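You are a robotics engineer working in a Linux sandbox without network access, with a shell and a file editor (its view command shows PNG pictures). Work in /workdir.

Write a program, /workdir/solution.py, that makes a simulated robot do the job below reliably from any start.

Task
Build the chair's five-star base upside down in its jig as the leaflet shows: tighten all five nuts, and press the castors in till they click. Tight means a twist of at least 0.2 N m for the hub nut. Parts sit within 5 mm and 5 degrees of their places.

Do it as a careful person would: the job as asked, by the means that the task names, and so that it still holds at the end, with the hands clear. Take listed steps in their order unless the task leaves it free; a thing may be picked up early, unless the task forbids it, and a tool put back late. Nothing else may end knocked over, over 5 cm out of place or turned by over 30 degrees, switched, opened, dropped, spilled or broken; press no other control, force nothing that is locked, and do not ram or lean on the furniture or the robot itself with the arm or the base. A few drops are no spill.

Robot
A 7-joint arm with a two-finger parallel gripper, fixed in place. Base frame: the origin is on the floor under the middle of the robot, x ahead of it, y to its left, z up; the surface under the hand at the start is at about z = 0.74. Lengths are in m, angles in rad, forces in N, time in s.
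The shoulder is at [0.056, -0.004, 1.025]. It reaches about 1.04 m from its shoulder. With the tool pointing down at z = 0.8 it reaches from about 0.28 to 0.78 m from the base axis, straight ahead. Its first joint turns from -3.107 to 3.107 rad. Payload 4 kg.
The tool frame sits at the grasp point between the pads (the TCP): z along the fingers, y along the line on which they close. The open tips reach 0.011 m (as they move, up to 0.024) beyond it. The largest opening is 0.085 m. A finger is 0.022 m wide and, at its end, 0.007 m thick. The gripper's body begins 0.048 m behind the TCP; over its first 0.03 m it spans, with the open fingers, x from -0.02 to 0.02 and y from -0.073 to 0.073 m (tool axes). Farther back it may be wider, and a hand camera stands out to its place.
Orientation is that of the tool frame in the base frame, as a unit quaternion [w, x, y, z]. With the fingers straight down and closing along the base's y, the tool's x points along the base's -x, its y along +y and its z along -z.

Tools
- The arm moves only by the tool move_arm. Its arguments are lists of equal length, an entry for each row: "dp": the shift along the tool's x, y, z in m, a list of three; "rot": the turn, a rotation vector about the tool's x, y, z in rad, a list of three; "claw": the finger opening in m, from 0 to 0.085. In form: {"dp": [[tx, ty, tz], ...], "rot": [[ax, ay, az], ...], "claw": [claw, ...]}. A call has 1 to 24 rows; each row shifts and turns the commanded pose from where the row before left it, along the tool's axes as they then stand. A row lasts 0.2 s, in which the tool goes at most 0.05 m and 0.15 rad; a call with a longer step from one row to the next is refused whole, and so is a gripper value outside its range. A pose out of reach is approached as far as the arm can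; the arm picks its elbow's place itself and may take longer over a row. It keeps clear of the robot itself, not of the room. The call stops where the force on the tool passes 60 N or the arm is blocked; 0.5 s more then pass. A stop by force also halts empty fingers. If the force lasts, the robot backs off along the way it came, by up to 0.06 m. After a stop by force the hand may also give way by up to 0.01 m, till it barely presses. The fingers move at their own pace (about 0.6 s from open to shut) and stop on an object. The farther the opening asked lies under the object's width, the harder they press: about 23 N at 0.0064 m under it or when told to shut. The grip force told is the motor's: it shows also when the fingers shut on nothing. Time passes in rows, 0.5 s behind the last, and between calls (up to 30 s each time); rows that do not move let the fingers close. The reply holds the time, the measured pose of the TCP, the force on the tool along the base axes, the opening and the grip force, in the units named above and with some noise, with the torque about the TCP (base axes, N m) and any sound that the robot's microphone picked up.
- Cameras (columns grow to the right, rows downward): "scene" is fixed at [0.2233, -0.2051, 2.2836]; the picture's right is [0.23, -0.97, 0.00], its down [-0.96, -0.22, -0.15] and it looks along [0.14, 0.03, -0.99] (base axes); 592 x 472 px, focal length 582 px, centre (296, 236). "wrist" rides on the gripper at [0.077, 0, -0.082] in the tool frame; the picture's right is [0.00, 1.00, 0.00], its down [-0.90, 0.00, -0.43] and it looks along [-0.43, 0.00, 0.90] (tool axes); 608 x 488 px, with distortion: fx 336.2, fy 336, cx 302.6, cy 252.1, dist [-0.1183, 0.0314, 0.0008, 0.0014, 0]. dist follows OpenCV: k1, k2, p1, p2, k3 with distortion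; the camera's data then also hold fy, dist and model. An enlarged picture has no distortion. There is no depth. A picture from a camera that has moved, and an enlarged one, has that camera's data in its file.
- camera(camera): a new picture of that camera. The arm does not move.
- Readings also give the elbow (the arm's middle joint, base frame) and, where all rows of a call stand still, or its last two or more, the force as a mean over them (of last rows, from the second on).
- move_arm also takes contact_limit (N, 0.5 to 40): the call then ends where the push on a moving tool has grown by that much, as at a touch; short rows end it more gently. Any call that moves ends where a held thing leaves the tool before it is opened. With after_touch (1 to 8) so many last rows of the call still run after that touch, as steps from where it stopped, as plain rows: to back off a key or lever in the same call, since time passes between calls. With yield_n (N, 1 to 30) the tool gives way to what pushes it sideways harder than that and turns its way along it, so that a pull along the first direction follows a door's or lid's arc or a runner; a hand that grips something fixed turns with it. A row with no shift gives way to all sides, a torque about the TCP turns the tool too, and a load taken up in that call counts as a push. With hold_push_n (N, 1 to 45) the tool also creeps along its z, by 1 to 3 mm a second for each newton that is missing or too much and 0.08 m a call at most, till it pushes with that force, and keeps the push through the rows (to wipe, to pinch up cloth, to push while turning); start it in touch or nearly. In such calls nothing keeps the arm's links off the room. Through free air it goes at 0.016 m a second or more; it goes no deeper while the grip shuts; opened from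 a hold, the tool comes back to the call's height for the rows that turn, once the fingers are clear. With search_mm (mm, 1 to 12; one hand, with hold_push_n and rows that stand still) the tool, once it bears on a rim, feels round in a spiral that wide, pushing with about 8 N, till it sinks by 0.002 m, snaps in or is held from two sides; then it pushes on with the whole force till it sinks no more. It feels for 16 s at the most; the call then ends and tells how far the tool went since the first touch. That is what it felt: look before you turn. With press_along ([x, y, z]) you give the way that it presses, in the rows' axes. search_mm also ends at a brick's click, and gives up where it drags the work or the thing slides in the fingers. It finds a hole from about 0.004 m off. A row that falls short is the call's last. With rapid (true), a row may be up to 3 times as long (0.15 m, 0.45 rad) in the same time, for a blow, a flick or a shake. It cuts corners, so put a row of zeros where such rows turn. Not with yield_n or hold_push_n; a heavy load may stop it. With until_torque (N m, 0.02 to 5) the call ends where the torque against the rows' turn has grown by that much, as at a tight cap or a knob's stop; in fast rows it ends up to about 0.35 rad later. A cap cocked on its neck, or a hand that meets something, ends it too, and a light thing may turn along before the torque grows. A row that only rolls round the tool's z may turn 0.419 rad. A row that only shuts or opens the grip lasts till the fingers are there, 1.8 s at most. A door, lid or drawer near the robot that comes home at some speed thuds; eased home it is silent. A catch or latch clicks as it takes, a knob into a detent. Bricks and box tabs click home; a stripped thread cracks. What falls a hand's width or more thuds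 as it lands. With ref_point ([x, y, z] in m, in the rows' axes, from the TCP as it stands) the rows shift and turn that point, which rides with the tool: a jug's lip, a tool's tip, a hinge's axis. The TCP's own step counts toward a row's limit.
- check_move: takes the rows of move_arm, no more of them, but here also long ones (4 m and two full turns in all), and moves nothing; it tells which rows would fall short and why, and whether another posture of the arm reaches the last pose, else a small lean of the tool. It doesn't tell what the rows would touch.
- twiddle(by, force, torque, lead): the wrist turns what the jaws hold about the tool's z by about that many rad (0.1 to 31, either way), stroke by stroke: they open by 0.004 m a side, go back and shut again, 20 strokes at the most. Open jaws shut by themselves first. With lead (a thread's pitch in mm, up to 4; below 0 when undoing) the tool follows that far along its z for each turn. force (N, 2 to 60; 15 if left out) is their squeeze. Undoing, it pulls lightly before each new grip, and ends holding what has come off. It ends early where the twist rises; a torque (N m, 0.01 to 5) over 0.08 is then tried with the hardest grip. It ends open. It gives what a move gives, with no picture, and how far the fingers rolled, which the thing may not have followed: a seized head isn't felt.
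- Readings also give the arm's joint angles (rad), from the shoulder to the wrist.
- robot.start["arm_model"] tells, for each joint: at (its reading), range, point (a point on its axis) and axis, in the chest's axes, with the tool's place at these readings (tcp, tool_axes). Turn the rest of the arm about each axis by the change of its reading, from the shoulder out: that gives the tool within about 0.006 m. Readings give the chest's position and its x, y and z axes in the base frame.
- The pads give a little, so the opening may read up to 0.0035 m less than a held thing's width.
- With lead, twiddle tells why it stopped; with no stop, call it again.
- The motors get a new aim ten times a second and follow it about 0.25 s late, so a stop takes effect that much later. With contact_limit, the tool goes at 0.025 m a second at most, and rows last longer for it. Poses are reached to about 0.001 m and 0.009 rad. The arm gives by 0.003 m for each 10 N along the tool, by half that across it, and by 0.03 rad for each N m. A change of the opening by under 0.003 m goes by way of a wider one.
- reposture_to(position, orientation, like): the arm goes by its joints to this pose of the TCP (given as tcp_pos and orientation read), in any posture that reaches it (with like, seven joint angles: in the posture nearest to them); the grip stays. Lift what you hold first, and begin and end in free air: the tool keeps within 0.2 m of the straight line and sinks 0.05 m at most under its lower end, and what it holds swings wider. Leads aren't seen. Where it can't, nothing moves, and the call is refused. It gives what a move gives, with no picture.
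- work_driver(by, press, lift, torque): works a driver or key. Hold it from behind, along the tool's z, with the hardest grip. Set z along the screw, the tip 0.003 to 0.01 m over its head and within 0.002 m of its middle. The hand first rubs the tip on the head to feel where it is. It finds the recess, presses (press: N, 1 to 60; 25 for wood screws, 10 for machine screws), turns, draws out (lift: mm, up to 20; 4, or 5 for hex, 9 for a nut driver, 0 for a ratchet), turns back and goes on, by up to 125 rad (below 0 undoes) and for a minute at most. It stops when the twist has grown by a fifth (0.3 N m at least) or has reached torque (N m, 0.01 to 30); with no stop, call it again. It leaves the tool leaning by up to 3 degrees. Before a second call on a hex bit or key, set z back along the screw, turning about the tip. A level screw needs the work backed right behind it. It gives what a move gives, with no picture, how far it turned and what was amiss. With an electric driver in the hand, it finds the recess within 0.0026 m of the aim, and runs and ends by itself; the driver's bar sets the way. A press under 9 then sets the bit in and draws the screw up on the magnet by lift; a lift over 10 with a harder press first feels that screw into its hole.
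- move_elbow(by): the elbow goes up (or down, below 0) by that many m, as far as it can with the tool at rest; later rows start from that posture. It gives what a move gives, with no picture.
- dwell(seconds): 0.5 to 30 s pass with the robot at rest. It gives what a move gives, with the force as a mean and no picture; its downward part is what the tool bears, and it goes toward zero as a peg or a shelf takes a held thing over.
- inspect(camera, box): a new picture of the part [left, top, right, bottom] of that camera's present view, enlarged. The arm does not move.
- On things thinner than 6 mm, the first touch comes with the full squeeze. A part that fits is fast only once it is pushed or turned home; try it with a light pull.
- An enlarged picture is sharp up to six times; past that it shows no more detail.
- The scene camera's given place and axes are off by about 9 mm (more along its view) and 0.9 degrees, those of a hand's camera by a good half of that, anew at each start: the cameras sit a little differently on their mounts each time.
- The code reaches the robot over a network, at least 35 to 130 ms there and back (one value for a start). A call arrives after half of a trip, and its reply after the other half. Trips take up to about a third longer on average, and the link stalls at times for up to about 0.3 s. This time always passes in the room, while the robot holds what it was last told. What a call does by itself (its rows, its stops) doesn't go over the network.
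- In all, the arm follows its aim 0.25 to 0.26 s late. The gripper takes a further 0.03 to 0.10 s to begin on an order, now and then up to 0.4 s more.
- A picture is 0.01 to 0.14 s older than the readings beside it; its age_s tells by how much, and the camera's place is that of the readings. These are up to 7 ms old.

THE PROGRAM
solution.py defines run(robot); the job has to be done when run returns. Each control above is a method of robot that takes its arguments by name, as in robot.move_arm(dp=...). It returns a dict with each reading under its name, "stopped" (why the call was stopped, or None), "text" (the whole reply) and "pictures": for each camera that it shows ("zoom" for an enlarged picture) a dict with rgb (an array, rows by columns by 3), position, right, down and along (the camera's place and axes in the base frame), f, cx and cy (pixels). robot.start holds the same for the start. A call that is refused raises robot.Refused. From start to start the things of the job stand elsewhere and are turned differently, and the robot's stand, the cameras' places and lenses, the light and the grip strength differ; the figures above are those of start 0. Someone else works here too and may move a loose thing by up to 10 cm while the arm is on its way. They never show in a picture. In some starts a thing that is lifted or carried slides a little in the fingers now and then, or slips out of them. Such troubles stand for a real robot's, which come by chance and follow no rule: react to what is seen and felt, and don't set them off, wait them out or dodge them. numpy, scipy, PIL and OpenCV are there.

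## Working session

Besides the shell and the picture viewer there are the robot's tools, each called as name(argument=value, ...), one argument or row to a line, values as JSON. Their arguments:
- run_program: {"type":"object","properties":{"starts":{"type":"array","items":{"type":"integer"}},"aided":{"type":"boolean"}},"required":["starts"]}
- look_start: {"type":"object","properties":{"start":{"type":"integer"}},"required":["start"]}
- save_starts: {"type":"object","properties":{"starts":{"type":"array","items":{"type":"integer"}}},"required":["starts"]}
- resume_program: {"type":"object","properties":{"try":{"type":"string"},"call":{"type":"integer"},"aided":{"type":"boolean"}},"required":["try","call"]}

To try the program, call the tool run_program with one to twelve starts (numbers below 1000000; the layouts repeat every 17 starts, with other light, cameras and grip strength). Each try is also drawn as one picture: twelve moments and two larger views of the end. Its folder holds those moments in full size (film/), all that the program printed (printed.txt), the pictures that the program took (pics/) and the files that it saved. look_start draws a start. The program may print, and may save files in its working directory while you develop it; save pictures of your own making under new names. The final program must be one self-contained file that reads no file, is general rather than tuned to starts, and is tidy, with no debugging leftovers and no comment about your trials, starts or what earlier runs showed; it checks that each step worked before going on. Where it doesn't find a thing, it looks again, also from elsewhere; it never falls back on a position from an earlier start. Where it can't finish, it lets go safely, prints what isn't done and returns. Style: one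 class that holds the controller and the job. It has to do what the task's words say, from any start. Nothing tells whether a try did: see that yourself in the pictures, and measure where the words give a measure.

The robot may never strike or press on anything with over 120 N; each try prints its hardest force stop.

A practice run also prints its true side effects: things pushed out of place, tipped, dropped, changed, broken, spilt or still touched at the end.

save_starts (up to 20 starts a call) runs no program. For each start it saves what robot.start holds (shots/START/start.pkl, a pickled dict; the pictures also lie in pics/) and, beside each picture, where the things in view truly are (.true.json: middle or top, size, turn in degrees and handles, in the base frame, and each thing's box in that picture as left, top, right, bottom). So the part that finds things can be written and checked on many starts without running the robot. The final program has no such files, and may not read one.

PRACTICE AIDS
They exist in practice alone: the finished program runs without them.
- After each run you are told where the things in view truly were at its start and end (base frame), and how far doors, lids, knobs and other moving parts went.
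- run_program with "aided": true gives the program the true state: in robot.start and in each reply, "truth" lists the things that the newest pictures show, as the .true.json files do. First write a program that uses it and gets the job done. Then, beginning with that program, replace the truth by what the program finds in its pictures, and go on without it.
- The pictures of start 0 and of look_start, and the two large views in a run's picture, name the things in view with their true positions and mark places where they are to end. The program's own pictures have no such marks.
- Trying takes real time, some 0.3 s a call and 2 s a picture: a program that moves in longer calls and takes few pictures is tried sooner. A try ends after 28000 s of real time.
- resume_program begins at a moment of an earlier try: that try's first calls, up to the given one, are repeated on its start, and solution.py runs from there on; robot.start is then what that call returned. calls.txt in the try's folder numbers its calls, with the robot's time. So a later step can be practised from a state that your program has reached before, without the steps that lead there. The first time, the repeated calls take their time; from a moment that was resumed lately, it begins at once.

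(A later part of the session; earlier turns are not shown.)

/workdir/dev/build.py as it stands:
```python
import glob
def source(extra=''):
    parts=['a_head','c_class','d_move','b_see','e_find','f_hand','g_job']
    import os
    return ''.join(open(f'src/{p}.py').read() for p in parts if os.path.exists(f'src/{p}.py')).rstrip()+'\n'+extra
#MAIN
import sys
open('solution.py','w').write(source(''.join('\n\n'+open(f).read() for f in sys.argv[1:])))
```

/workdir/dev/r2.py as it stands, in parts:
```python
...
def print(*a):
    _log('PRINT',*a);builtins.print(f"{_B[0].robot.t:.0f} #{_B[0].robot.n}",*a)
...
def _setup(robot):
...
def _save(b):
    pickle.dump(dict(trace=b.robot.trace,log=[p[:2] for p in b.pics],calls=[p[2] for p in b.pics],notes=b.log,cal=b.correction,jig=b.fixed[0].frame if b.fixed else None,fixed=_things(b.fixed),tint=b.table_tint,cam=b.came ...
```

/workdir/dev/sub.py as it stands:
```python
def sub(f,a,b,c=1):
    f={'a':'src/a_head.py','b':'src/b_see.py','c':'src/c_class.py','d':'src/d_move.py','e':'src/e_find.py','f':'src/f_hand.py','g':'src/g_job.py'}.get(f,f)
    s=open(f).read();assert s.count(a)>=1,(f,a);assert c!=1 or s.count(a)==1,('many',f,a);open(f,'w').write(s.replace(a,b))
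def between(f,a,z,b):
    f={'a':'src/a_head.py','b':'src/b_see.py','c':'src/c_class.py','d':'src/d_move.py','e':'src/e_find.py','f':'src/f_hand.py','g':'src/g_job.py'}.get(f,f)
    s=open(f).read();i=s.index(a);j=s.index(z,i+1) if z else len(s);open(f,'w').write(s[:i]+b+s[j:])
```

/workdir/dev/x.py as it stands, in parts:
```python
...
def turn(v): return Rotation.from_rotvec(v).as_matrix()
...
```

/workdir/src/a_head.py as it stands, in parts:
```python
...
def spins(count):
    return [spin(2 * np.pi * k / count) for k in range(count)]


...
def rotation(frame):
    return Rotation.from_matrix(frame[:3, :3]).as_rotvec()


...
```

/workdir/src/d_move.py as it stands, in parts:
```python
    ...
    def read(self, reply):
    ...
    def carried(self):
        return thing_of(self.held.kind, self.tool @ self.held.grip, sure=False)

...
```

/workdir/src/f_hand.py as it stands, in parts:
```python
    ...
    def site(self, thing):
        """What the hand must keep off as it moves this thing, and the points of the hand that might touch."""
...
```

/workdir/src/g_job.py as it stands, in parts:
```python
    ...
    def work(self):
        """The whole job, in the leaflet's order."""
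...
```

```bash
cd /workdir; cat src/g_job.py
```

```text
    # The job

    def mounted(self, kind, place=0):
        return next((thing for thing in self.built if thing.kind is kind and thing.place == place), None)

    def seat(self, kind, place):
        """Where a part belongs, and the thing that it is fitted to. A nut's seat is the start of the thread."""
        jig, hub = self.fixed[0], self.mounted(self.hub)
        if kind is self.hub:
            return raised(jig.frame, 0.012), jig
        if kind is self.plate:
            return raised(hub.frame, 0.04), hub
        if kind is self.castor:
            leg = self.mounted(self.leg, place)
            return leg.frame @ pose((LEG_LENGTH, 0, 0.0165)), leg
        stud = hub.frame @ spin(place * FIFTH) @ pose((STUD_CIRCLE, 0, 0))
        if kind is self.nut:
            return raised(stud, 0.046 + THREAD), hub
        way = placed(jig.frame @ spin(place * FIFTH), (STUD_CIRCLE + LEG_LENGTH, 0, 0)) - stud[:3, 3]
        return pose(stud[:3, 3] + 0.008 * UP, np.arctan2(way[1], way[0]) * UP), hub

    def open_seats(self, kind):
        """Numbers and poses of the seats still to be filled: crosswise for the nuts, else the farthest first."""
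        seats = [(place, self.seat(kind, place)[0]) for place in (0, 2, 4, 1, 3)[:kind.count]
                 if not self.mounted(kind, place)]
        return seats if kind is self.nut else sorted(seats, key=lambda entry: -polar(entry[1][:3, 3])[1])

    def is_home(self, kind, frame, seat):
        """Whether a part at this pose sits down in its seat."""
        seat = matched(kind, raised(seat, -THREAD * (kind is self.nut)), frame)
        rise = placed(frame - seat, kind.model.corners)[:, 2].max()
        turned = 0.0 if kind is self.nut else norm(rotation(inv(seat) @ frame))
        return norm(placed(frame - seat, kind.middle)) < 0.004 and rise < 0.0035 and turned < 0.07

    def count_as_built(self, kind, frame, place):
        seat = raised(self.seat(kind, place)[0], -THREAD * (kind is self.nut))
        self.built.append(thing_of(kind, pose((*frame[:2, 3], seat[2, 3]), yaw(matched(kind, frame, seat)) * UP), place))
        self.setbacks = 0

    def take_in(self, thing):
        """Counts in a part that was found again. On its seat, a nut or castor still has to be made fast."""
        kind = thing.kind
        for place, seat in self.open_seats(kind):
            if kind in (self.nut, self.castor):
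                if norm((thing.frame - seat)[:3, 3] * (1, 1, 0.4)) < 0.005 and tilt(thing.frame) < 0.2:
                    thing.place = place
            elif self.is_home(kind, thing.frame, seat):
                self.count_as_built(kind, thing.frame, place)
                return
        self.loose.insert(0, thing)

    def refresh(self, base, views, cover=()):
        """Measures again a mounted thing that has some play in its seat."""
        if base.kind is not self.jig:
            frame, support = self.measure(base.kind.model, base.frame, views, (0.002, 0.002, 0, 0, 0, 0.015),
                                          pose(middle_of(base)), [*(one for one in self.built if one is not base), *cover])
            self.note("base", base.kind, frame, base.frame, support)
            if support > 0.6 * base.kind.support:
                base.frame = frame

    def fetch(self, kind):
        """Takes hold of the first part of this kind that the hand can do something with. Returns the plan."""
        for _ in range(4):
            plan = next(filter(None, (self.next_move(thing) for thing in self.loose if thing.kind is kind)), None)
            if plan is None:
                break
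            if self.approach(plan):
                self.grasp(plan)
                return plan
        thing = next(thing for thing in self.loose if thing.kind is kind)
        if plan is None and thing.place is None:
            self.drag(thing)
        thing.sure = False
        raise RuntimeError(f"no {kind.name} lay where the hand could take it")

    def skirt_bore(self, seat):
        """Carries a nut round the hub's bore, out of which it could not be fetched, if the way leads across it."""
        centre = self.mounted(self.hub).frame[:3, 3]
        here, there = (np.arctan2(*(frame[:3, 3] - centre)[1::-1]) for frame in (self.tool, seat))
        if abs(wrap(there - here)) > 1.7:
            halfway = centre + 0.11 * spin(here + wrap(there - here) / 2)[:3, 0]
            self.travel(self.holding(pose((halfway - seat[:3, 3]) * (1, 1, 0)) @ raised(seat, 0.025)))

    def height_over(self, seat):
        return self.carried().frame[2, 3] - seat[2, 3]

    def lead_in(self, seat, feel_round):
        """Lowers the held part into the mouth of its close fit in small steps. Tells whether it went in."""
        kind = self.held.kind
        above = self.holding(raised(seat, kind.entry + 0.002))
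        self.straight(above, step=0.01)
        self.settle(above, placed(self.held.grip, kind.pins))
        free = self.weigh()
        for depth in np.linspace(-0.0005, 0.0045, 5):
            self.nudge(self.holding(raised(seat, kind.entry - depth)), still=5)
            self.note("lead", kind, self.tool @ self.held.grip, seat, self.force[2] - free)
            if self.force[2] - free > kind.feel:
                if feel_round:
                    self.follow([], still=3, hold_push_n=3, search_mm=7, press_along=(-self.tool[2, :3]).tolist())
                    self.note("search", kind, self.tool @ self.held.grip, seat, self.force[2] - free)
                break
        if kind is self.leg:
            self.check_grip(self.picture())
        return self.height_over(seat) < kind.entry - 0.0028

    def insert(self, place, goal):
        """Carries the held part over its seat, turned like the goal, aims by the camera and leads it in.

        Returns the pose at which it is to end.
        """
        kind = self.held.kind
        seat, base = self.seat(kind, place)
        turn = spin(yaw(goal) - yaw(seat))
        if kind is self.nut:
            self.skirt_bore(seat @ turn)
        self.travel(self.holding(raised(seat @ turn, kind.entry + 0.02)))
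        site = self.site(self.carried())
        offsets = [np.zeros(3)] * 2 + [turn[:3, 0] for turn in spins(6)] + [1.8 * turn[:3, 1] for turn in spins(6)]
        for offset in kind.slack * np.array(offsets):
            view = self.picture()
            if not self.check_grip(view):
                raise RuntimeError(f"the {kind.name} can't be made out in the fingers")
            self.refresh(base, [view], [self.carried()])
            seat = self.seat(kind, place)[0] @ turn
            if kind is self.nut:
                seat = seat @ spin(yaw(self.carried().frame) - yaw(seat))
            if not in_reach(self.holding(seat)) or headroom(site.tight, self.holding(seat), self.hand_body) < 0.0:
                break
            if self.lead_in(seat @ pose(offset), feel_round=kind is self.castor):
                frame = self.carried().frame
                self.held.grip = inv(self.tool) @ pose((seat - frame)[:3, 3] * (1, 1, 0)) @ frame
                if kind is self.castor or self.lower(seat):
                    return seat
            self.straight(raised(self.tool, kind.entry + 0.02 - self.height_over(seat)), step=0.01)
            self.straight(self.holding(raised(seat @ pose(10 * offset), kind.entry + 0.02)))
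        raise RuntimeError(f"the {kind.name} did not go in")

    def lower(self, seat):
        """Lowers the held part until its seat bears it. Tells whether it got that far."""
        if not self.creep(self.holding(raised(seat, 0.002)), 5) or self.height_over(seat) < 0.004:
            self.nudge(self.holding(raised(seat, -0.0003)), still=3)
        self.note("low", self.held.kind, self.tool @ self.held.grip, seat, self.force[2])
        return self.height_over(seat) < 0.0025

    def click(self, seat):
        """Presses the held castor down in small steps until it snaps in. If nothing is heard, a light pull tries it."""
        free = self.weigh(4)
        if self.height_over(seat) > 0.007:
            self.creep(self.holding(raised(seat, 0.006)), 12, step=0.003)
        for _ in range(14):
            self.note("click", self.castor, self.tool @ self.held.grip, seat, self.force[2])
            if "snap" in self.heard or "click" in self.heard:
                return
            if self.force[2] - free > 17:
                break
            self.follow([raised(self.tool, -0.0012)], still=2)
        while self.height_over(seat) < 0.007:
            if self.follow([raised(self.tool, 0.0012)], still=3) or self.force[2] - free < -4:
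                self.note("pull", self.castor, self.tool @ self.held.grip, seat, self.force[2])
                self.follow([raised(self.tool, -0.0012)], still=2)
                return
        raise RuntimeError("the castor did not click in")

    def tighten(self, thing):
        """Runs a nut that sits on its stud down the thread, and tightens it."""
        seat, rolled = self.seat(self.nut, thing.place)[0], 0.0
        start = np.clip(thing.frame[2, 3] - seat[2, 3], -THREAD, 0.0)
        above = hand_pose(raised(seat, 0.003 + fingertip(self.nut.width))[:3, 3], polar(seat[:3, 3])[0])
        self.set_claw(self.nut.opening)
        self.travel(raised(above, 0.03))
        thing.sure = False
        while rolled < 50:
            tool = raised(above, max(start - rolled / (2 * np.pi) * PITCH_MM / 1000, -THREAD))
            tool = hand_pose(tool[:3, 3], yaw(self.tool))
            self.set_claw(self.nut.opening)
            if self.creep(tool, 5, step=0.01):
                raise RuntimeError("the fingers met something beside the nut")
            self.settle(tool)
            reply = self.read(self.robot.twiddle(by=min(31.0, 52 - rolled), lead=PITCH_MM, torque=TORQUE))
            self.claw = self.width
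            rolled += max(reply["fingers rolled"], 5.0)
            self.note("twiddle", self.nut, self.tool, seat, (rolled, reply["stopped"]))
            if "torque" in (reply["stopped"] or ""):
                self.let_go(self.nut.opening)
                self.review(thing)
                return
            if reply["stopped"]:
                break
        raise RuntimeError("the nut did not get tight")

    def review(self, thing):
        """Looks at a part from two sides after it was let go, and counts it as built if it is home."""
        kind = thing.kind
        seat, base = self.seat(kind, thing.place)
        guess = raised(thing.frame, seat[2, 3] - thing.frame[2, 3] - THREAD * (kind is self.nut))
        centre = placed(guess, kind.middle)
        self.forget(thing)
        self.built.append(thing)
        try:
            views = self.views_round((centre + guess[:3, 3]) / 2, 0.17 + kind.size, (1.5, -1.5), -0.05)
            self.refresh(base, views)
        finally:
            self.loose.insert(0, self.built.pop())
        frame, support = self.measure(kind.model, guess, views, (0.004, 0.004, 0.005, 0.06, 0.06, kind.twist),
                                      pose(centre), self.built)
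        self.note("review", kind, frame, guess, support)
        if support < 0.7 * kind.support or not self.is_home(kind, frame, self.seat(kind, thing.place)[0]):
            raise RuntimeError(f"the {kind.name} is not home")
        self.forget(thing)
        self.count_as_built(kind, frame, thing.place)

    def advance(self, kind):
        """Takes one part of this kind a step further: into view, into a handier pose, or home."""
        parts = [thing for thing in self.loose if thing.kind is kind]
        doubtful = [thing for thing in parts if not thing.sure]
        if doubtful or not parts:
            self.seek(kind, doubtful[0] if doubtful else None)
            return
        if kind is self.nut and parts[0].place is not None:
            self.tighten(parts[0])
        else:
            self.mount(self.fetch(kind))

    def mount(self, plan):
        """Carries out a plan with the part in the hand, and lets go of it."""
        kind, seat, self.heard = plan.thing.kind, plan.goal, ""
        if plan.thing.place is not None:
            self.straight(self.holding(raised(seat, self.height_over(seat))))
        else:
            self.lift()
            if plan.place is None:
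                self.set_down(plan.goal)
                return
            seat = self.insert(plan.place, plan.goal)
        askew = kind is self.castor and norm(rotation(inv(seat) @ self.seat(kind, plan.place)[0])) > 0.1
        if askew:
            self.creep(self.holding(raised(seat, 0.004)), 3, step=0.003)
        elif kind is self.castor:
            self.click(seat)
        thing = self.part_with()
        thing.frame, thing.place = seat, plan.place
        self.let_go(kind.opening)
        thing.sure = askew or kind is self.nut
        if not thing.sure:
            self.review(thing)

    def free_hand(self):
        """After a failed step: sets down what is held, and takes the fingers clear."""
        if self.held:
            self.put_down()
        elif self.claw != OPEN:
            self.let_go(min(OPEN, max(self.claw, self.width + 0.012)))

    def build(self, kind):
        """Mounts all parts of a kind. Tells whether that was done."""
        stuck = False
        for _ in range(kind.count + 40):
            try:
                if stuck:
                    self.free_hand()
                if not self.open_seats(kind):
                    return True
                stuck = False
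                self.advance(kind)
            except RuntimeError as trouble:
                print(f"{kind.name}: {trouble}")
                stuck, self.setbacks = True, self.setbacks + 1
        return False

    def withdraw(self):
        """Leaves the hand empty and well over the work."""
        try:
            if self.held:
                self.put_down()
        except RuntimeError as trouble:
            print(trouble)
        self.let_go(min(OPEN, self.width + 0.012))
        self.straight(within_reach(raised(self.tool, max(0.0, self.table + 0.3 - self.tool[2, 3]))))

    def work(self):
        """The whole job, in the leaflet's order."""
        try:
            self.take_stock()
            all(self.build(kind) for kind in self.kinds)
        except RuntimeError as trouble:
            print(trouble)
        self.withdraw()
        missing = {kind.name: kind.count - sum(thing.kind is kind for thing in self.built) for kind in self.kinds}
        missing = [f"{count} x {name}" for name, count in missing.items() if count]
        print("Not done: " + ", ".join(missing) if missing else "The base is built.")
```

```bash
cd /workdir; export OMP_NUM_THREADS=1 OPENBLAS_NUM_THREADS=1
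python3 - <<'E'
exec(open('dev/sub.py').read())
sub('g',"""        site = self.site(self.carried())
        offsets = [np.zeros(3)] * 2 + [turn[:3, 0] for turn in spins(6)] + [1.8 * turn[:3, 1] for turn in spins(6)]
""","""        site, to_click = self.site(self.carried()), kind is self.castor and norm(rotation(turn)) < 0.1
        offsets = [np.zeros(3)] * 2 + [way[:3, 0] for way in spins(6)] + [1.8 * way[:3, 1] for way in spins(6)]
""")
sub('g',"feel_round=kind is self.castor):","feel_round=to_click):")
E
cat > dev/r7.py <<'E'
def run(robot):
    b=_setup(robot);b.robot.limit=6000
    try: b.work()
    except SystemExit as e: print(e)
    finally: _save(b)
E
python3 dev/build.py dev/r2.py dev/r7.py && python3 -c "import solution" && cat dev/lg.sh
```

```text
#!/bin/bash
# lg.sh RUN t0 t1 : condensed log
awk -v a=$2 -v b=$3 '$1>=a && $1<=b' runs/$1/log.txt | grep -v " base \| click " | sed 's/stopped in row.*got F/touch F/; s/move_arm: //; s/  */ /g' | awk '/ lead /{l=$0;next}{if(l)print l;l="";print}' | cut -c1-${4:-170}
```

run_program(
  starts=[11,12,13,14,15,16,17,18,19,20],
  aided=true,
)

```text
start 11: the program ran to its end; ended at 2351 s after 989 calls; force stops 0; side effects: none; picture: runs/029_start11/film.png
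truly, at the start (base frame, m): base hub middle [0.818, -0.33, 0.769], turned -112.0 degrees; clamp plate middle [0.543, -0.444, 0.751], turned -82.0 degrees; chair leg middle [0.372, 0.499, 0.759], turned 100.0 degrees; chair leg middle [0.449, 0.54, 0.759], turned 93.0 degrees; chair leg middle [0.515, 0.53, 0.759], turned 91.0 degrees; chair leg middle [0.595, 0.501, 0.759], turned 101.0 degrees; chair leg middle [0.762, 0.442, 0.759], turned 114.0 degrees; hub nut middle [0.39, 0.212, 0.747], turned -125.0 degrees; twin castor middle [0.33, -0.167, 0.791], turned -5.0 degrees; hub nut middle [0.442, 0.15, 0.747], turned -86.0 degrees; twin castor middle [0.33, -0.245, 0.791], turned 0.0 degrees; hub nut middle [0.304, 0.173, 0.747], turned -123.0 degrees; twin castor middle [0.33, -0.323, 0.791], turned 5.0 degrees; hub nut middle [0.285, 0.321, 0.747], turned -57.0 degrees; twin castor middle [0.33, -0.407, 0.791], turned -5.0 degrees; hub nut middle [0.388, 0.297, 0.747], turned -63.0 degrees
truly, at the end (base frame, m): base hub middle [0.573, 0.057, 0.782], turned -162.0 degrees; clamp plate middle [0.573, 0.043, 0.803], turned -18.0 degrees; chair leg middle [0.407, 0.048, 0.779], turned -180.0 degrees; chair leg middle [0.524, -0.109, 0.779], turned -108.0 degrees; chair leg middle [0.524, 0.209, 0.779], turned 108.0 degrees; chair leg middle [0.711, -0.048, 0.779], turned -35.0 degrees; chair leg middle [0.711, 0.15, 0.779], turned 36.0 degrees; hub nut middle [0.629, 0.011, 0.805], turned 169.0 degrees; twin castor middle [0.289, 0.048, 0.821], turned -180.0 degrees; hub nut middle [0.51, 0.05, 0.805], turned -132.0 degrees; twin castor middle [0.488, -0.222, 0.821], turned -108.0 degrees; hub nut middle [0.555, -0.013, 0.805], turned 172.0 degrees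; twin castor middle [0.487, 0.322, 0.821], turned 109.0 degrees; hub nut middle [0.555, 0.113, 0.805], turned -113.0 degrees; twin castor middle [0.808, -0.117, 0.821], turned -35.0 degrees; hub nut middle [0.629, 0.089, 0.805], turned -120.0 degrees
315 #187 leg: the fingers closed to 0.000 m and not on the leg
2351 #989 The base is built.

start 12: the program ran to its end; ended at 2029 s after 762 calls; force stops 0; side effects: none; picture: runs/029_start12/film.png
truly, at the start (base frame, m): base hub middle [0.77, -0.51, 0.769], turned -72.0 degrees; clamp plate middle [0.525, -0.564, 0.751], turned -85.0 degrees; chair leg middle [0.383, 0.337, 0.759], turned 99.0 degrees; chair leg middle [0.461, 0.309, 0.759], turned 85.0 degrees; chair leg middle [0.526, 0.347, 0.759], turned 87.0 degrees; chair leg middle [0.618, 0.179, 0.759], turned 87.0 degrees; chair leg middle [0.685, 0.204, 0.759], turned 87.0 degrees; hub nut middle [0.381, -0.036, 0.747], turned -74.0 degrees; twin castor middle [0.33, -0.367, 0.791], turned -5.0 degrees; hub nut middle [0.427, 0.134, 0.747], turned -60.0 degrees; twin castor middle [0.33, -0.445, 0.791], turned 0.0 degrees; hub nut middle [0.328, -0.049, 0.747], turned -69.0 degrees; twin castor middle [0.33, -0.523, 0.791], turned 5.0 degrees; hub nut middle [0.34, 0.067, 0.747], turned -96.0 degrees; twin castor middle [0.33, -0.607, 0.791], turned -5.0 degrees; hub nut middle [0.289, 0.081, 0.747], turned -55.0 degrees
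truly, at the end (base frame, m): base hub middle [0.573, -0.143, 0.782], turned -162.0 degrees; clamp plate middle [0.573, -0.158, 0.803], turned -18.0 degrees; chair leg middle [0.407, -0.15, 0.779], turned 180.0 degrees; chair leg middle [0.523, 0.009, 0.779], turned 108.0 degrees; chair leg middle [0.523, -0.31, 0.779], turned -108.0 degrees; chair leg middle [0.711, -0.052, 0.779], turned 36.0 degrees; chair leg middle [0.711, -0.25, 0.779], turned -36.0 degrees; hub nut middle [0.509, -0.15, 0.805], turned -119.0 degrees; twin castor middle [0.288, -0.149, 0.821], turned 179.0 degrees; hub nut middle [0.629, -0.112, 0.805], turned -130.0 degrees; twin castor middle [0.486, 0.122, 0.821], turned 108.0 degrees; hub nut middle [0.555, -0.088, 0.805], turned -133.0 degrees; twin castor middle [0.485, -0.422, 0.821], turned -109.0 degrees; hub nut middle [0.628, -0.19, 0.805], turned -129.0 degrees; twin castor middle [0.807, 0.018, 0.821], turned 36.0 degrees; hub nut middle [0.554, -0.213, 0.805], turned -138.0 degrees
2029 #762 The base is built.

start 13: the program ran to its end; ended at 2203 s after 837 calls; force stops 0; side effects: none; picture: runs/029_start13/film.png
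truly, at the start (base frame, m): base hub middle [0.73, -0.559, 0.769], turned -58.0 degrees; clamp plate middle [0.485, -0.597, 0.751], turned -106.0 degrees; chair leg middle [0.383, 0.335, 0.759], turned 81.0 degrees; chair leg middle [0.474, 0.335, 0.759], turned 90.0 degrees; chair leg middle [0.544, 0.309, 0.759], turned 84.0 degrees; chair leg middle [0.606, 0.327, 0.759], turned 89.0 degrees; chair leg middle [0.692, 0.165, 0.759], turned 106.0 degrees; hub nut middle [0.385, -0.079, 0.747], turned -86.0 degrees; twin castor middle [0.33, -0.367, 0.791], turned -5.0 degrees; hub nut middle [0.354, 0.068, 0.747], turned -91.0 degrees; twin castor middle [0.33, -0.445, 0.791], turned 0.0 degrees; hub nut middle [0.401, 0.15, 0.747], turned -100.0 degrees; twin castor middle [0.33, -0.523, 0.791], turned 5.0 degrees; hub nut middle [0.401, 0.064, 0.747], turned -81.0 degrees; twin castor middle [0.33, -0.607, 0.791], turned -5.0 degrees; hub nut middle [0.3, 0.206, 0.747], turned -71.0 degrees
truly, at the end (base frame, m): base hub middle [0.581, -0.155, 0.782], turned 53.0 degrees; clamp plate middle [0.568, -0.151, 0.803], turned -90.0 degrees; chair leg middle [0.407, -0.151, 0.779], turned -180.0 degrees; chair leg middle [0.523, 0.009, 0.779], turned 108.0 degrees; chair leg middle [0.522, -0.311, 0.779], turned -108.0 degrees; chair leg middle [0.711, -0.053, 0.779], turned 36.0 degrees; chair leg middle [0.711, -0.25, 0.779], turned -36.0 degrees; hub nut middle [0.628, -0.19, 0.805], turned -106.0 degrees; twin castor middle [0.289, -0.151, 0.821], turned -180.0 degrees; hub nut middle [0.554, -0.213, 0.805], turned -139.0 degrees; twin castor middle [0.487, 0.121, 0.821], turned 107.0 degrees; hub nut middle [0.629, -0.112, 0.805], turned -179.0 degrees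; twin castor middle [0.486, -0.423, 0.821], turned -108.0 degrees; hub nut middle [0.509, -0.15, 0.805], turned -125.0 degrees; twin castor middle [0.807, 0.018, 0.821], turned 36.0 degrees; hub nut middle [0.555, -0.088, 0.805], turned -141.0 degrees
205 #110 leg: the fingers met something on their way to the leg
2020 #741 castor: the castor did not click in
2203 #837 The base is built.

start 14: the program ran to its end; ended at 2193 s after 852 calls; force stops 0; side effects: none; picture: runs/029_start14/film.png
truly, at the start (base frame, m): base hub middle [0.748, -0.491, 0.769], turned -73.0 degrees; clamp plate middle [0.479, -0.637, 0.751], turned -83.0 degrees; chair leg middle [0.388, 0.305, 0.759], turned 90.0 degrees; chair leg middle [0.442, 0.26, 0.759], turned 88.0 degrees; chair leg middle [0.544, 0.338, 0.759], turned 88.0 degrees; chair leg middle [0.608, 0.222, 0.759], turned 87.0 degrees; chair leg middle [0.694, 0.326, 0.759], turned 101.0 degrees; hub nut middle [0.327, -0.06, 0.747], turned -112.0 degrees; twin castor middle [0.33, -0.367, 0.791], turned -5.0 degrees; hub nut middle [0.381, 0.02, 0.747], turned -71.0 degrees; twin castor middle [0.33, -0.445, 0.791], turned 0.0 degrees; hub nut middle [0.365, 0.153, 0.747], turned -77.0 degrees; twin castor middle [0.33, -0.523, 0.791], turned 5.0 degrees; hub nut middle [0.438, 0.035, 0.747], turned -118.0 degrees; twin castor middle [0.33, -0.607, 0.791], turned -5.0 degrees; hub nut middle [0.293, 0.136, 0.747], turned -83.0 degrees
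truly, at the end (base frame, m): base hub middle [0.573, -0.143, 0.782], turned -162.0 degrees; clamp plate middle [0.573, -0.157, 0.803], turned -18.0 degrees; chair leg middle [0.408, -0.151, 0.779], turned -180.0 degrees; chair leg middle [0.523, 0.01, 0.779], turned 108.0 degrees; chair leg middle [0.522, -0.31, 0.779], turned -108.0 degrees; chair leg middle [0.712, -0.051, 0.779], turned 36.0 degrees; chair leg middle [0.711, -0.249, 0.779], turned -36.0 degrees; hub nut middle [0.555, -0.088, 0.805], turned -142.0 degrees; twin castor middle [0.29, -0.151, 0.821], turned -180.0 degrees; hub nut middle [0.629, -0.19, 0.805], turned -101.0 degrees; twin castor middle [0.486, 0.122, 0.821], turned 108.0 degrees; hub nut middle [0.509, -0.15, 0.805], turned -152.0 degrees; twin castor middle [0.485, -0.422, 0.821], turned -109.0 degrees; hub nut middle [0.629, -0.112, 0.805], turned -176.0 degrees; twin castor middle [0.807, 0.018, 0.821], turned 36.0 degrees; hub nut middle [0.555, -0.213, 0.805], turned -148.0 degrees
1281 #491 nut: the nut slipped out of the fingers
2193 #852 The base is built.

start 15: the program ran to its end; ended at 2241 s after 958 calls; force stops 0; side effects: none; picture: runs/029_start15/film.png
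truly, at the start (base frame, m): base hub middle [0.759, -0.53, 0.769], turned -72.0 degrees; clamp plate middle [0.517, -0.654, 0.751], turned -84.0 degrees; chair leg middle [0.375, 0.336, 0.759], turned 96.0 degrees; chair leg middle [0.447, 0.28, 0.759], turned 92.0 degrees; chair leg middle [0.52, 0.34, 0.759], turned 97.0 degrees; chair leg middle [0.617, 0.345, 0.759], turned 93.0 degrees; chair leg middle [0.73, 0.193, 0.759], turned 81.0 degrees; hub nut middle [0.336, -0.075, 0.747], turned -86.0 degrees; twin castor middle [0.33, -0.367, 0.791], turned -5.0 degrees; hub nut middle [0.369, -0.012, 0.747], turned -84.0 degrees; twin castor middle [0.33, -0.445, 0.791], turned 0.0 degrees; hub nut middle [0.369, 0.148, 0.747], turned -126.0 degrees; twin castor middle [0.33, -0.523, 0.791], turned 5.0 degrees; hub nut middle [0.373, 0.057, 0.747], turned -128.0 degrees; twin castor middle [0.33, -0.607, 0.791], turned -5.0 degrees; hub nut middle [0.29, 0.192, 0.747], turned -73.0 degrees
truly, at the end (base frame, m): base hub middle [0.573, -0.143, 0.782], turned -162.0 degrees; clamp plate middle [0.572, -0.158, 0.803], turned -18.0 degrees; chair leg middle [0.408, -0.151, 0.779], turned 180.0 degrees; chair leg middle [0.523, 0.008, 0.779], turned 108.0 degrees; chair leg middle [0.524, -0.31, 0.779], turned -108.0 degrees; chair leg middle [0.712, -0.053, 0.779], turned 36.0 degrees; chair leg middle [0.711, -0.249, 0.779], turned -36.0 degrees; hub nut middle [0.555, -0.213, 0.805], turned -119.0 degrees; twin castor middle [0.29, -0.151, 0.821], turned -180.0 degrees; hub nut middle [0.629, -0.19, 0.805], turned -127.0 degrees; twin castor middle [0.486, 0.121, 0.821], turned 108.0 degrees; hub nut middle [0.629, -0.112, 0.805], turned 153.0 degrees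; twin castor middle [0.487, -0.422, 0.821], turned -108.0 degrees; hub nut middle [0.509, -0.15, 0.805], turned 180.0 degrees; twin castor middle [0.808, 0.017, 0.821], turned 36.0 degrees; hub nut middle [0.555, -0.088, 0.805], turned -138.0 degrees
227 #135 leg: the leg slipped out of the fingers
357 #210 leg: the leg slipped out of the fingers
2241 #958 The base is built.

start 16: the program ran to its end; ended at 2348 s after 947 calls; force stops 0; side effects: none; picture: runs/029_start16/film.png
truly, at the start (base frame, m): base hub middle [0.717, -0.498, 0.769], turned -101.0 degrees; clamp plate middle [0.491, -0.627, 0.751], turned -106.0 degrees; chair leg middle [0.353, 0.307, 0.759], turned 93.0 degrees; chair leg middle [0.411, 0.313, 0.759], turned 87.0 degrees; chair leg middle [0.512, 0.293, 0.759], turned 77.0 degrees; chair leg middle [0.604, 0.227, 0.759], turned 88.0 degrees; chair leg middle [0.725, 0.29, 0.759], turned 65.0 degrees; hub nut middle [0.304, -0.023, 0.747], turned -87.0 degrees; twin castor middle [0.33, -0.367, 0.791], turned -5.0 degrees; hub nut middle [0.372, 0.14, 0.747], turned -77.0 degrees; twin castor middle [0.33, -0.445, 0.791], turned 0.0 degrees; hub nut middle [0.271, 0.092, 0.747], turned -87.0 degrees; twin castor middle [0.33, -0.523, 0.791], turned 5.0 degrees; hub nut middle [0.304, 0.155, 0.747], turned -63.0 degrees; twin castor middle [0.33, -0.607, 0.791], turned -5.0 degrees; hub nut middle [0.294, 0.22, 0.747], turned -65.0 degrees
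truly, at the end (base frame, m): base hub middle [0.572, -0.157, 0.782], turned -18.0 degrees; clamp plate middle [0.572, -0.158, 0.803], turned -18.0 degrees; chair leg middle [0.406, -0.15, 0.779], turned -180.0 degrees; chair leg middle [0.523, 0.01, 0.779], turned 108.0 degrees; chair leg middle [0.522, -0.31, 0.779], turned -108.0 degrees; chair leg middle [0.712, -0.051, 0.779], turned 36.0 degrees; chair leg middle [0.711, -0.249, 0.779], turned -36.0 degrees; hub nut middle [0.555, -0.087, 0.805], turned -112.0 degrees; twin castor middle [0.288, -0.151, 0.821], turned -179.0 degrees; hub nut middle [0.628, -0.112, 0.805], turned -164.0 degrees; twin castor middle [0.484, -0.422, 0.821], turned -108.0 degrees; hub nut middle [0.554, -0.213, 0.805], turned -149.0 degrees; twin castor middle [0.807, 0.018, 0.821], turned 36.0 degrees; hub nut middle [0.628, -0.189, 0.805], turned -133.0 degrees; twin castor middle [0.807, -0.318, 0.821], turned -35.0 degrees; hub nut middle [0.509, -0.15, 0.805], turned -152.0 degrees
414 #251 clamp plate: the fingers closed to 0.000 m and not on the clamp plate
1880 #690 castor: the castor slipped out of the fingers
2348 #947 The base is built.

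start 17: the program ran to its end; ended at 2149 s after 903 calls; force stops 0; side effects: none; picture: runs/029_start17/film.png
truly, at the start (base frame, m): base hub middle [0.717, -0.482, 0.769], turned -51.0 degrees; clamp plate middle [0.473, -0.608, 0.751], turned -92.0 degrees; chair leg middle [0.397, 0.238, 0.759], turned 87.0 degrees; chair leg middle [0.457, 0.294, 0.759], turned 92.0 degrees; chair leg middle [0.522, 0.296, 0.759], turned 93.0 degrees; chair leg middle [0.597, 0.274, 0.759], turned 92.0 degrees; chair leg middle [0.738, 0.19, 0.759], turned 117.0 degrees; hub nut middle [0.282, -0.036, 0.747], turned -74.0 degrees; twin castor middle [0.33, -0.367, 0.791], turned -5.0 degrees; hub nut middle [0.431, 0.09, 0.747], turned -83.0 degrees; twin castor middle [0.33, -0.445, 0.791], turned 0.0 degrees; hub nut middle [0.292, 0.078, 0.747], turned -107.0 degrees; twin castor middle [0.33, -0.523, 0.791], turned 5.0 degrees; hub nut middle [0.401, 0.026, 0.747], turned -83.0 degrees; twin castor middle [0.33, -0.607, 0.791], turned -5.0 degrees; hub nut middle [0.346, 0.09, 0.747], turned -101.0 degrees
truly, at the end (base frame, m): base hub middle [0.581, -0.155, 0.782], turned 54.0 degrees; clamp plate middle [0.572, -0.159, 0.803], turned -18.0 degrees; chair leg middle [0.406, -0.151, 0.779], turned 180.0 degrees; chair leg middle [0.523, 0.009, 0.779], turned 108.0 degrees; chair leg middle [0.522, -0.311, 0.779], turned -109.0 degrees; chair leg middle [0.71, -0.052, 0.779], turned 37.0 degrees; chair leg middle [0.711, -0.25, 0.779], turned -36.0 degrees; hub nut middle [0.554, -0.213, 0.805], turned -114.0 degrees; twin castor middle [0.288, -0.15, 0.821], turned -180.0 degrees; hub nut middle [0.628, -0.112, 0.805], turned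 -116.0 degrees; twin castor middle [0.486, 0.121, 0.821], turned 108.0 degrees; hub nut middle [0.555, -0.088, 0.805], turned -165.0 degrees; twin castor middle [0.484, -0.423, 0.821], turned -109.0 degrees; hub nut middle [0.509, -0.15, 0.805], turned -124.0 degrees; twin castor middle [0.805, 0.018, 0.821], turned 37.0 degrees; hub nut middle [0.628, -0.189, 0.805], turned -156.0 degrees
2149 #903 The base is built.

start 18: the program ran to its end; ended at 2065 s after 807 calls; force stops 0; side effects: none; picture: runs/029_start18/film.png
truly, at the start (base frame, m): base hub middle [0.714, -0.505, 0.769], turned -118.0 degrees; clamp plate middle [0.483, -0.634, 0.751], turned -85.0 degrees; chair leg middle [0.353, 0.34, 0.759], turned 87.0 degrees; chair leg middle [0.448, 0.337, 0.759], turned 87.0 degrees; chair leg middle [0.521, 0.273, 0.759], turned 91.0 degrees; chair leg middle [0.614, 0.27, 0.759], turned 97.0 degrees; chair leg middle [0.737, 0.243, 0.759], turned 60.0 degrees; hub nut middle [0.413, 0.03, 0.747], turned -100.0 degrees; twin castor middle [0.33, -0.367, 0.791], turned -5.0 degrees; hub nut middle [0.293, 0.018, 0.747], turned -126.0 degrees; twin castor middle [0.33, -0.445, 0.791], turned 0.0 degrees; hub nut middle [0.384, -0.025, 0.747], turned -101.0 degrees; twin castor middle [0.33, -0.523, 0.791], turned 5.0 degrees; hub nut middle [0.394, 0.162, 0.747], turned -69.0 degrees; twin castor middle [0.33, -0.607, 0.791], turned -5.0 degrees; hub nut middle [0.296, 0.251, 0.747], turned -78.0 degrees
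truly, at the end (base frame, m): base hub middle [0.573, -0.158, 0.782], turned -18.0 degrees; clamp plate middle [0.573, -0.158, 0.803], turned -18.0 degrees; chair leg middle [0.408, -0.15, 0.779], turned 180.0 degrees; chair leg middle [0.523, 0.01, 0.779], turned 108.0 degrees; chair leg middle [0.524, -0.31, 0.779], turned -108.0 degrees; chair leg middle [0.711, -0.052, 0.779], turned 36.0 degrees; chair leg middle [0.712, -0.248, 0.779], turned -36.0 degrees; hub nut middle [0.509, -0.151, 0.805], turned -165.0 degrees; twin castor middle [0.29, -0.15, 0.821], turned 180.0 degrees; hub nut middle [0.555, -0.213, 0.805], turned 172.0 degrees; twin castor middle [0.486, 0.122, 0.821], turned 109.0 degrees; hub nut middle [0.554, -0.088, 0.805], turned -138.0 degrees; twin castor middle [0.488, -0.422, 0.821], turned -108.0 degrees; hub nut middle [0.628, -0.111, 0.805], turned -144.0 degrees; twin castor middle [0.807, 0.017, 0.821], turned 35.0 degrees; hub nut middle [0.629, -0.189, 0.805], turned -139.0 degrees
2065 #807 The base is built.

start 19: the program ran to its end; ended at 2069 s after 837 calls; force stops 0; side effects: none; picture: runs/029_start19/film.png
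truly, at the start (base frame, m): base hub middle [0.723, -0.332, 0.769], turned -113.0 degrees; clamp plate middle [0.485, -0.383, 0.751], turned -99.0 degrees; chair leg middle [0.369, 0.531, 0.759], turned 87.0 degrees; chair leg middle [0.424, 0.507, 0.759], turned 90.0 degrees; chair leg middle [0.511, 0.524, 0.759], turned 88.0 degrees; chair leg middle [0.606, 0.396, 0.759], turned 84.0 degrees; chair leg middle [0.734, 0.39, 0.759], turned 97.0 degrees; hub nut middle [0.311, 0.136, 0.747], turned -96.0 degrees; twin castor middle [0.33, -0.167, 0.791], turned -5.0 degrees; hub nut middle [0.409, 0.113, 0.747], turned -83.0 degrees; twin castor middle [0.33, -0.245, 0.791], turned 0.0 degrees; hub nut middle [0.301, 0.286, 0.747], turned -58.0 degrees; twin castor middle [0.33, -0.323, 0.791], turned 5.0 degrees; hub nut middle [0.341, 0.351, 0.747], turned -74.0 degrees; twin castor middle [0.33, -0.407, 0.791], turned -5.0 degrees; hub nut middle [0.308, 0.412, 0.747], turned -67.0 degrees
truly, at the end (base frame, m): base hub middle [0.568, 0.049, 0.782], turned -90.0 degrees; clamp plate middle [0.573, 0.043, 0.803], turned -18.0 degrees; chair leg middle [0.407, 0.05, 0.779], turned 179.0 degrees; chair leg middle [0.523, -0.111, 0.779], turned -108.0 degrees; chair leg middle [0.712, -0.049, 0.779], turned -36.0 degrees; chair leg middle [0.523, 0.209, 0.779], turned 108.0 degrees; chair leg middle [0.711, 0.148, 0.779], turned 36.0 degrees; hub nut middle [0.555, -0.013, 0.805], turned -148.0 degrees; twin castor middle [0.289, 0.051, 0.821], turned 179.0 degrees; hub nut middle [0.555, 0.112, 0.805], turned -113.0 degrees; twin castor middle [0.486, -0.223, 0.821], turned -108.0 degrees; hub nut middle [0.629, 0.011, 0.805], turned -135.0 degrees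; twin castor middle [0.486, 0.321, 0.821], turned 109.0 degrees; hub nut middle [0.51, 0.049, 0.805], turned -156.0 degrees; twin castor middle [0.808, -0.118, 0.821], turned -36.0 degrees; hub nut middle [0.629, 0.088, 0.805], turned -153.0 degrees
2069 #837 The base is built.

start 20: the program ran to its end; ended at 2560 s after 1012 calls; force stops 0; side effects: none; picture: runs/029_start20/film.png
truly, at the start (base frame, m): base hub middle [0.699, -0.484, 0.769], turned -72.0 degrees; clamp plate middle [0.481, -0.608, 0.751], turned -96.0 degrees; chair leg middle [0.362, 0.307, 0.759], turned 89.0 degrees; chair leg middle [0.464, 0.307, 0.759], turned 85.0 degrees; chair leg middle [0.527, 0.317, 0.759], turned 87.0 degrees; chair leg middle [0.603, 0.325, 0.759], turned 99.0 degrees; chair leg middle [0.736, 0.287, 0.759], turned 86.0 degrees; hub nut middle [0.354, -0.073, 0.747], turned -100.0 degrees; twin castor middle [0.33, -0.367, 0.791], turned -5.0 degrees; hub nut middle [0.384, 0.03, 0.747], turned -67.0 degrees; twin castor middle [0.33, -0.445, 0.791], turned 0.0 degrees; hub nut middle [0.434, 0.018, 0.747], turned -88.0 degrees; twin castor middle [0.33, -0.523, 0.791], turned 5.0 degrees; hub nut middle [0.334, 0.02, 0.747], turned -68.0 degrees; twin castor middle [0.33, -0.607, 0.791], turned -5.0 degrees; hub nut middle [0.32, 0.122, 0.747], turned -114.0 degrees
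truly, at the end (base frame, m): base hub middle [0.568, -0.149, 0.782], turned -90.0 degrees; clamp plate middle [0.567, -0.149, 0.803], turned -90.0 degrees; chair leg middle [0.407, -0.15, 0.779], turned -180.0 degrees; chair leg middle [0.523, 0.01, 0.779], turned 108.0 degrees; chair leg middle [0.524, -0.309, 0.779], turned -108.0 degrees; chair leg middle [0.711, -0.05, 0.779], turned 36.0 degrees; chair leg middle [0.711, -0.247, 0.779], turned -36.0 degrees; hub nut middle [0.629, -0.188, 0.805], turned -128.0 degrees; twin castor middle [0.288, -0.151, 0.821], turned -180.0 degrees; hub nut middle [0.509, -0.149, 0.805], turned -120.0 degrees; twin castor middle [0.487, 0.122, 0.821], turned 108.0 degrees; hub nut middle [0.629, -0.111, 0.805], turned -116.0 degrees; twin castor middle [0.487, -0.421, 0.821], turned -108.0 degrees; hub nut middle [0.555, -0.212, 0.805], turned -113.0 degrees; twin castor middle [0.806, 0.02, 0.821], turned 37.0 degrees; hub nut middle [0.555, -0.087, 0.805], turned 172.0 degrees
183 #90 leg: the leg slipped out of the fingers
302 #144 leg: the leg is no longer where it was seen
487 #244 leg: the leg slipped out of the fingers
640 #326 leg: the leg slipped out of the fingers
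1888 #696 nut: the nut slipped out of the fingers
2560 #1012 The base is built.
```

```bash
cd /workdir; dev/lg.sh 029_start13 185 260 200; echo ......; awk '$1>=1980 && $1<=2100' runs/029_start13/log.txt | cut -c1-190 | grep -v " base "
```

```text
 191.7 #101 review leg d [-0.1 -0.8 -1.1] r [-0.003 -0.008 0.002] 0.72 w 0.0425 
 196.4 #103 pick leg d [0.2 0.6 0. ] r [ 0. 0. -0.001] 0.74 w 0.0425 
 196.4 #103 PLAN leg at [0.607 0.326 0.759] att 0 cost 0.01 place 0 pinch [0.078 0. 0.016] lean 0.00 -> att 0 at [ 0.711 -0.053 0.779] lean 0.00
 199.6 #105 heard None stopped touch F [-0.4, 1.6, -0.8] at [0.6072, 0.3021, 0.7921] q [0.724, 1.023, 0.501, 1.107, -0.466, 1.119, -1.822]
 201.9 #107 heard None stopped touch F [-0.3, 0.3, 0.6] at [0.6061, 0.3018, 0.7883] q [0.726, 1.025, 0.499, 1.115, -0.466, 1.11, -1.822]
 204.0 #109 heard None stopped touch F [-0.4, 0.6, 0.3] at [0.6065, 0.3022, 0.7883] q [0.726, 1.026, 0.497, 1.112, -0.466, 1.112, -1.822]
 205.1 #110 PRINT leg: the fingers met something on their way to the leg
 233.4 #126 locate leg d [ 1.2 -70.3 -30.5] r [0.009 0.007 1.591] 0.74 w 0.0851 at [0.654 0.392 0.759] tilt 1 yaw 91 att 0 TRUTH [0.654, 0.393, 0.759] 0 91.0
......
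 1980.5 #710 lead    castor d [-0.2 -0.2 17. ] r [0.    0.001 0.   ] -0.22 w 0.0524 
 1983.2 #712 click   castor d [-0.3  0.4  6.8] r [0.    0.001 0.   ] -1.8 w 0.0524 
 1984.3 #713 click   castor d [-0.4  0.4  5.2] r [0.    0.001 0.   ] -1.12 w 0.0524 
 1985.5 #714 click   castor d [-0.5  0.4  3.9] r [0.    0.001 0.   ] -1.2 w 0.0524 
 1986.6 #715 click   castor d [-0.8  0.5  2.4] r [0.    0.001 0.   ] -1.55 w 0.0524 
 1987.8 #716 click   castor d [-0.7  0.5  2.1] r [0.    0.001 0.   ] -1.2 w 0.0524 
 1988.9 #717 click   castor d [0.4 0.6 0.7] r [0.    0.001 0.   ] -1.06 w 0.0524 
 1990.1 #718 click   castor d [-0.6 -0.3 -0.6] r [0.    0.001 0.   ] -1.34 w 0.0524 
 1991.2 #719 click   castor d [-0.6 -0.3 -2. ] r [0.    0.001 0.   ] -1.36 w 0.0524 
 1992.4 #720 click   castor d [-0.5 -0.3 -3.2] r [0.    0.001 0.   ] -1.33 w 0.0524 
 1993.5 #721 click   castor d [-0.4 -0.5 -4.7] r [0.    0.001 0.   ] -1.06 w 0.0524 
 1994.7 #722 click   castor d [ 0.  -0.1 -6.1] r [0.    0.001 0.   ] -1.33 w 0.0524 
 1995.8 #723 click   castor d [ 0.3 -0.2 -6.6] r [0.    0.001 0.   ] -1.45 w 0.0524 
 1997.0 #724 click   castor d [-0.1 -0.1 -8.1] r [0.    0.001 0.   ] -1.43 w 0.0524 
 1998.1 #725 click   castor d [-0.   0.2 -8.9] r [ 0.     0.001 -0.001] -1.21 w 0.0524 
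 2019.5 #741 PRINT castor: the castor did not click in
 2026.5 #744 grip    castor d [0.2 1.3 0.1] r [0.002 0.005 0.001] 0.46 w 0.0524 
 2027.8 #745   move_arm: heard None stopped stopped in row 2: the force on the tool changed by as much as was asked; the commanded pose now lies on the row's line, as far along as the tool g
 2060.2 #763 locate  castor d [ 3.4 59.  -8.2] r [ 1.292 -1.338  1.107] 0.78 w 0.0851 at [0.549 0.236 0.767] tilt 99 yaw -92 att 1 TRUTH [0.548, 0.236, 0.766] 98 -92.0
 2095.1 #766 pick    castor d [ 0.3  0.2 -0. ] r [ 0.006  0.    -0.001] 0.77 w 0.0663 
 2095.1 #766 PLAN castor at [0.549 0.236 0.767] att 1 cost 0.19 place 1 pinch [0.019 0.    0.063] lean 0.78 -> att 0 at [0.487 0.122 0.821] lean 0.94
```

View /workdir/runs/029_start13/film.png

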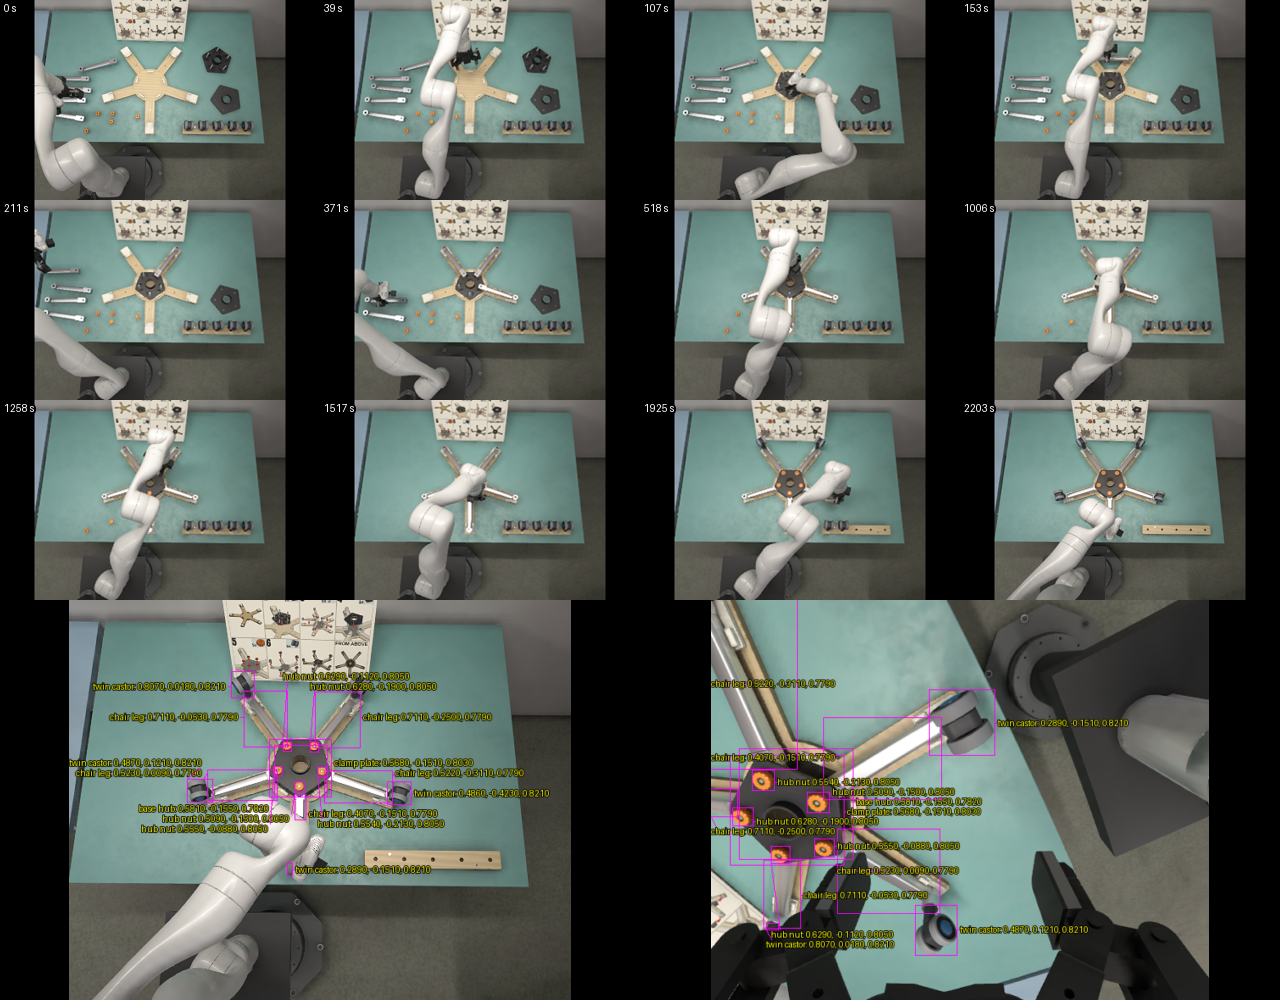

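```bash
cd /workdir; awk '$1>=1935 && $1<=1983' runs/029_start13/log.txt | cut -c1-210; cat dev/tr.py; cat dev/t29.py; python3 dev/tr.py 029_start13 103 111 | cut -c1-420
```

```text
 1944.4 #687 base    leg    d [-0.2  0.   0. ] r [0.    0.    0.001] 0.83 w 0.0658 
 1944.4 #687 review  castor d [0.7 0.9 0.9] r [ 0.003 -0.007  0.005] 0.78 w 0.0658 
 1949.7 #689 pick    castor d [1.1 0.2 0. ] r [ 0.     0.    -0.004] 0.49 w 0.0658 
 1949.7 #689 PLAN castor at [ 0.337 -0.445  0.792] att 0 cost 0.09 place 1 pinch [0.019 0.    0.063] lean 0.18 -> att 0 at [0.487 0.122 0.821] lean 0.23
 1964.3 #698 grip    castor d [ 1.  -0.3 -0.1] r [-0.     0.023 -0.003] 0.54 w 0.0524 
 1964.3 #698 base    leg    d [-0.3  0.2  0. ] r [0.    0.    0.003] 0.75 w 0.0524 
 1973.5 #706 lead    castor d [ 0.5 -0.3 22.6] r [0.003 0.003 0.001] 0.05 w 0.0524 
 1975.2 #707 lead    castor d [-0.2  0.4 20.3] r [ 0.001 -0.004  0.002] -0.1 w 0.0524 
 1977.0 #708 lead    castor d [-0.1  0.5 19. ] r [ 0.001 -0.004  0.002] -0.01 w 0.0524 
 1978.7 #709 lead    castor d [ 0.  -0.5 18.3] r [ 0.     0.005 -0.007] -0.35 w 0.0524 
 1980.5 #710 lead    castor d [-0.2 -0.2 17. ] r [0.    0.001 0.   ] -0.22 w 0.0524 
import sys,pickle,numpy as np
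np.set_printoptions(precision=3,suppress=True,linewidth=200)
st=pickle.load(open(f'runs/{sys.argv[1]}/state.pkl','rb'))
for n,k,t,p,q,j,F,w,kw,text in st['trace']:
    if int(sys.argv[2])<=n<=int(sys.argv[3]) and k!='camera':
        print(n,k[:4],t,np.array(p),np.array(j).round(2),F,w,len(kw.get('dp',[])),np.sum(kw['dp'],0) if 'dp' in kw else '',np.sum(kw['rot'],0) if 'dp' in kw else '', text if len(sys.argv)>4 else '')
# t29.py RUN call... : held castor and base as fitted at these picture calls
exec(open('dev/off.py').read())
b,V,st=replay(sys.argv[1]);K={k.name:k for k in b.kinds};ims=[]
for c in sys.argv[2:]:
    i=int(np.argmin(abs(np.array(st['calls'])-int(c))));v=V[i];items=[]
    for n in st['notes']:
        if n['pic']==i and n['tag'] in('grip','base','pick','review'): items.append((K[n['kind']].model,v.tool@n['a'] if n['tag']=='grip' else n['a']))
    ims.append(draw(b,v,items,zoom=1.5))
cv2.imwrite('dev/v.png',mont(ims,2,1))
104 move 197.4 [0.606 0.302 0.818] [ 0.72  0.99  0.51  1.1  -0.46  1.16 -1.82] [0.0, 0.1, 0.0] 0.0425 1 [ 0.    -0.002  0.026] [0.    0.003 0.   ] 
105 move 199.6 [0.607 0.302 0.792] [ 0.72  1.02  0.5   1.11 -0.47  1.12 -1.82] [-0.4, 1.6, -0.8] 0.0425 2 [-0.     0.     0.049] [0.    0.003 0.   ] 
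106 move 200.7 [0.607 0.302 0.792] [ 0.72  1.02  0.5   1.11 -0.47  1.12 -1.82] [-0.6, -0.1, -0.2] 0.0425 3 [0. 0. 0.] [0. 0. 0.] 
107 move 201.9 [0.606 0.302 0.788] [ 0.73  1.02  0.5   1.12 -0.47  1.11 -1.82] [-0.3, 0.3, 0.6] 0.0425 1 [-0.     0.001  0.023] [-0.001 -0.007  0.002] 
108 move 203.0 [0.606 0.302 0.788] [ 0.73  1.03  0.5   1.12 -0.47  1.11 -1.82] [-0.6, 0.3, 0.0] 0.0425 3 [0. 0. 0.] [0. 0. 0.] 
109 move 204.0 [0.607 0.302 0.788] [ 0.73  1.03  0.5   1.11 -0.47  1.11 -1.82] [-0.4, 0.6, 0.3] 0.0425 1 [-0.001  0.     0.019] [-0.001 -0.007  0.002] 
110 move 205.1 [0.607 0.302 0.788] [ 0.73  1.03  0.5   1.11 -0.47  1.11 -1.82] [-0.2, 0.7, 0.5] 0.0425 3 [0. 0. 0.] [0. 0. 0.] 
111 move 206.1 [0.607 0.302 0.788] [ 0.72  1.03  0.5   1.11 -0.47  1.11 -1.82] [0.1, -0.2, 0.3] 0.0539 1 [0. 0. 0.] [0. 0. 0.] 
```

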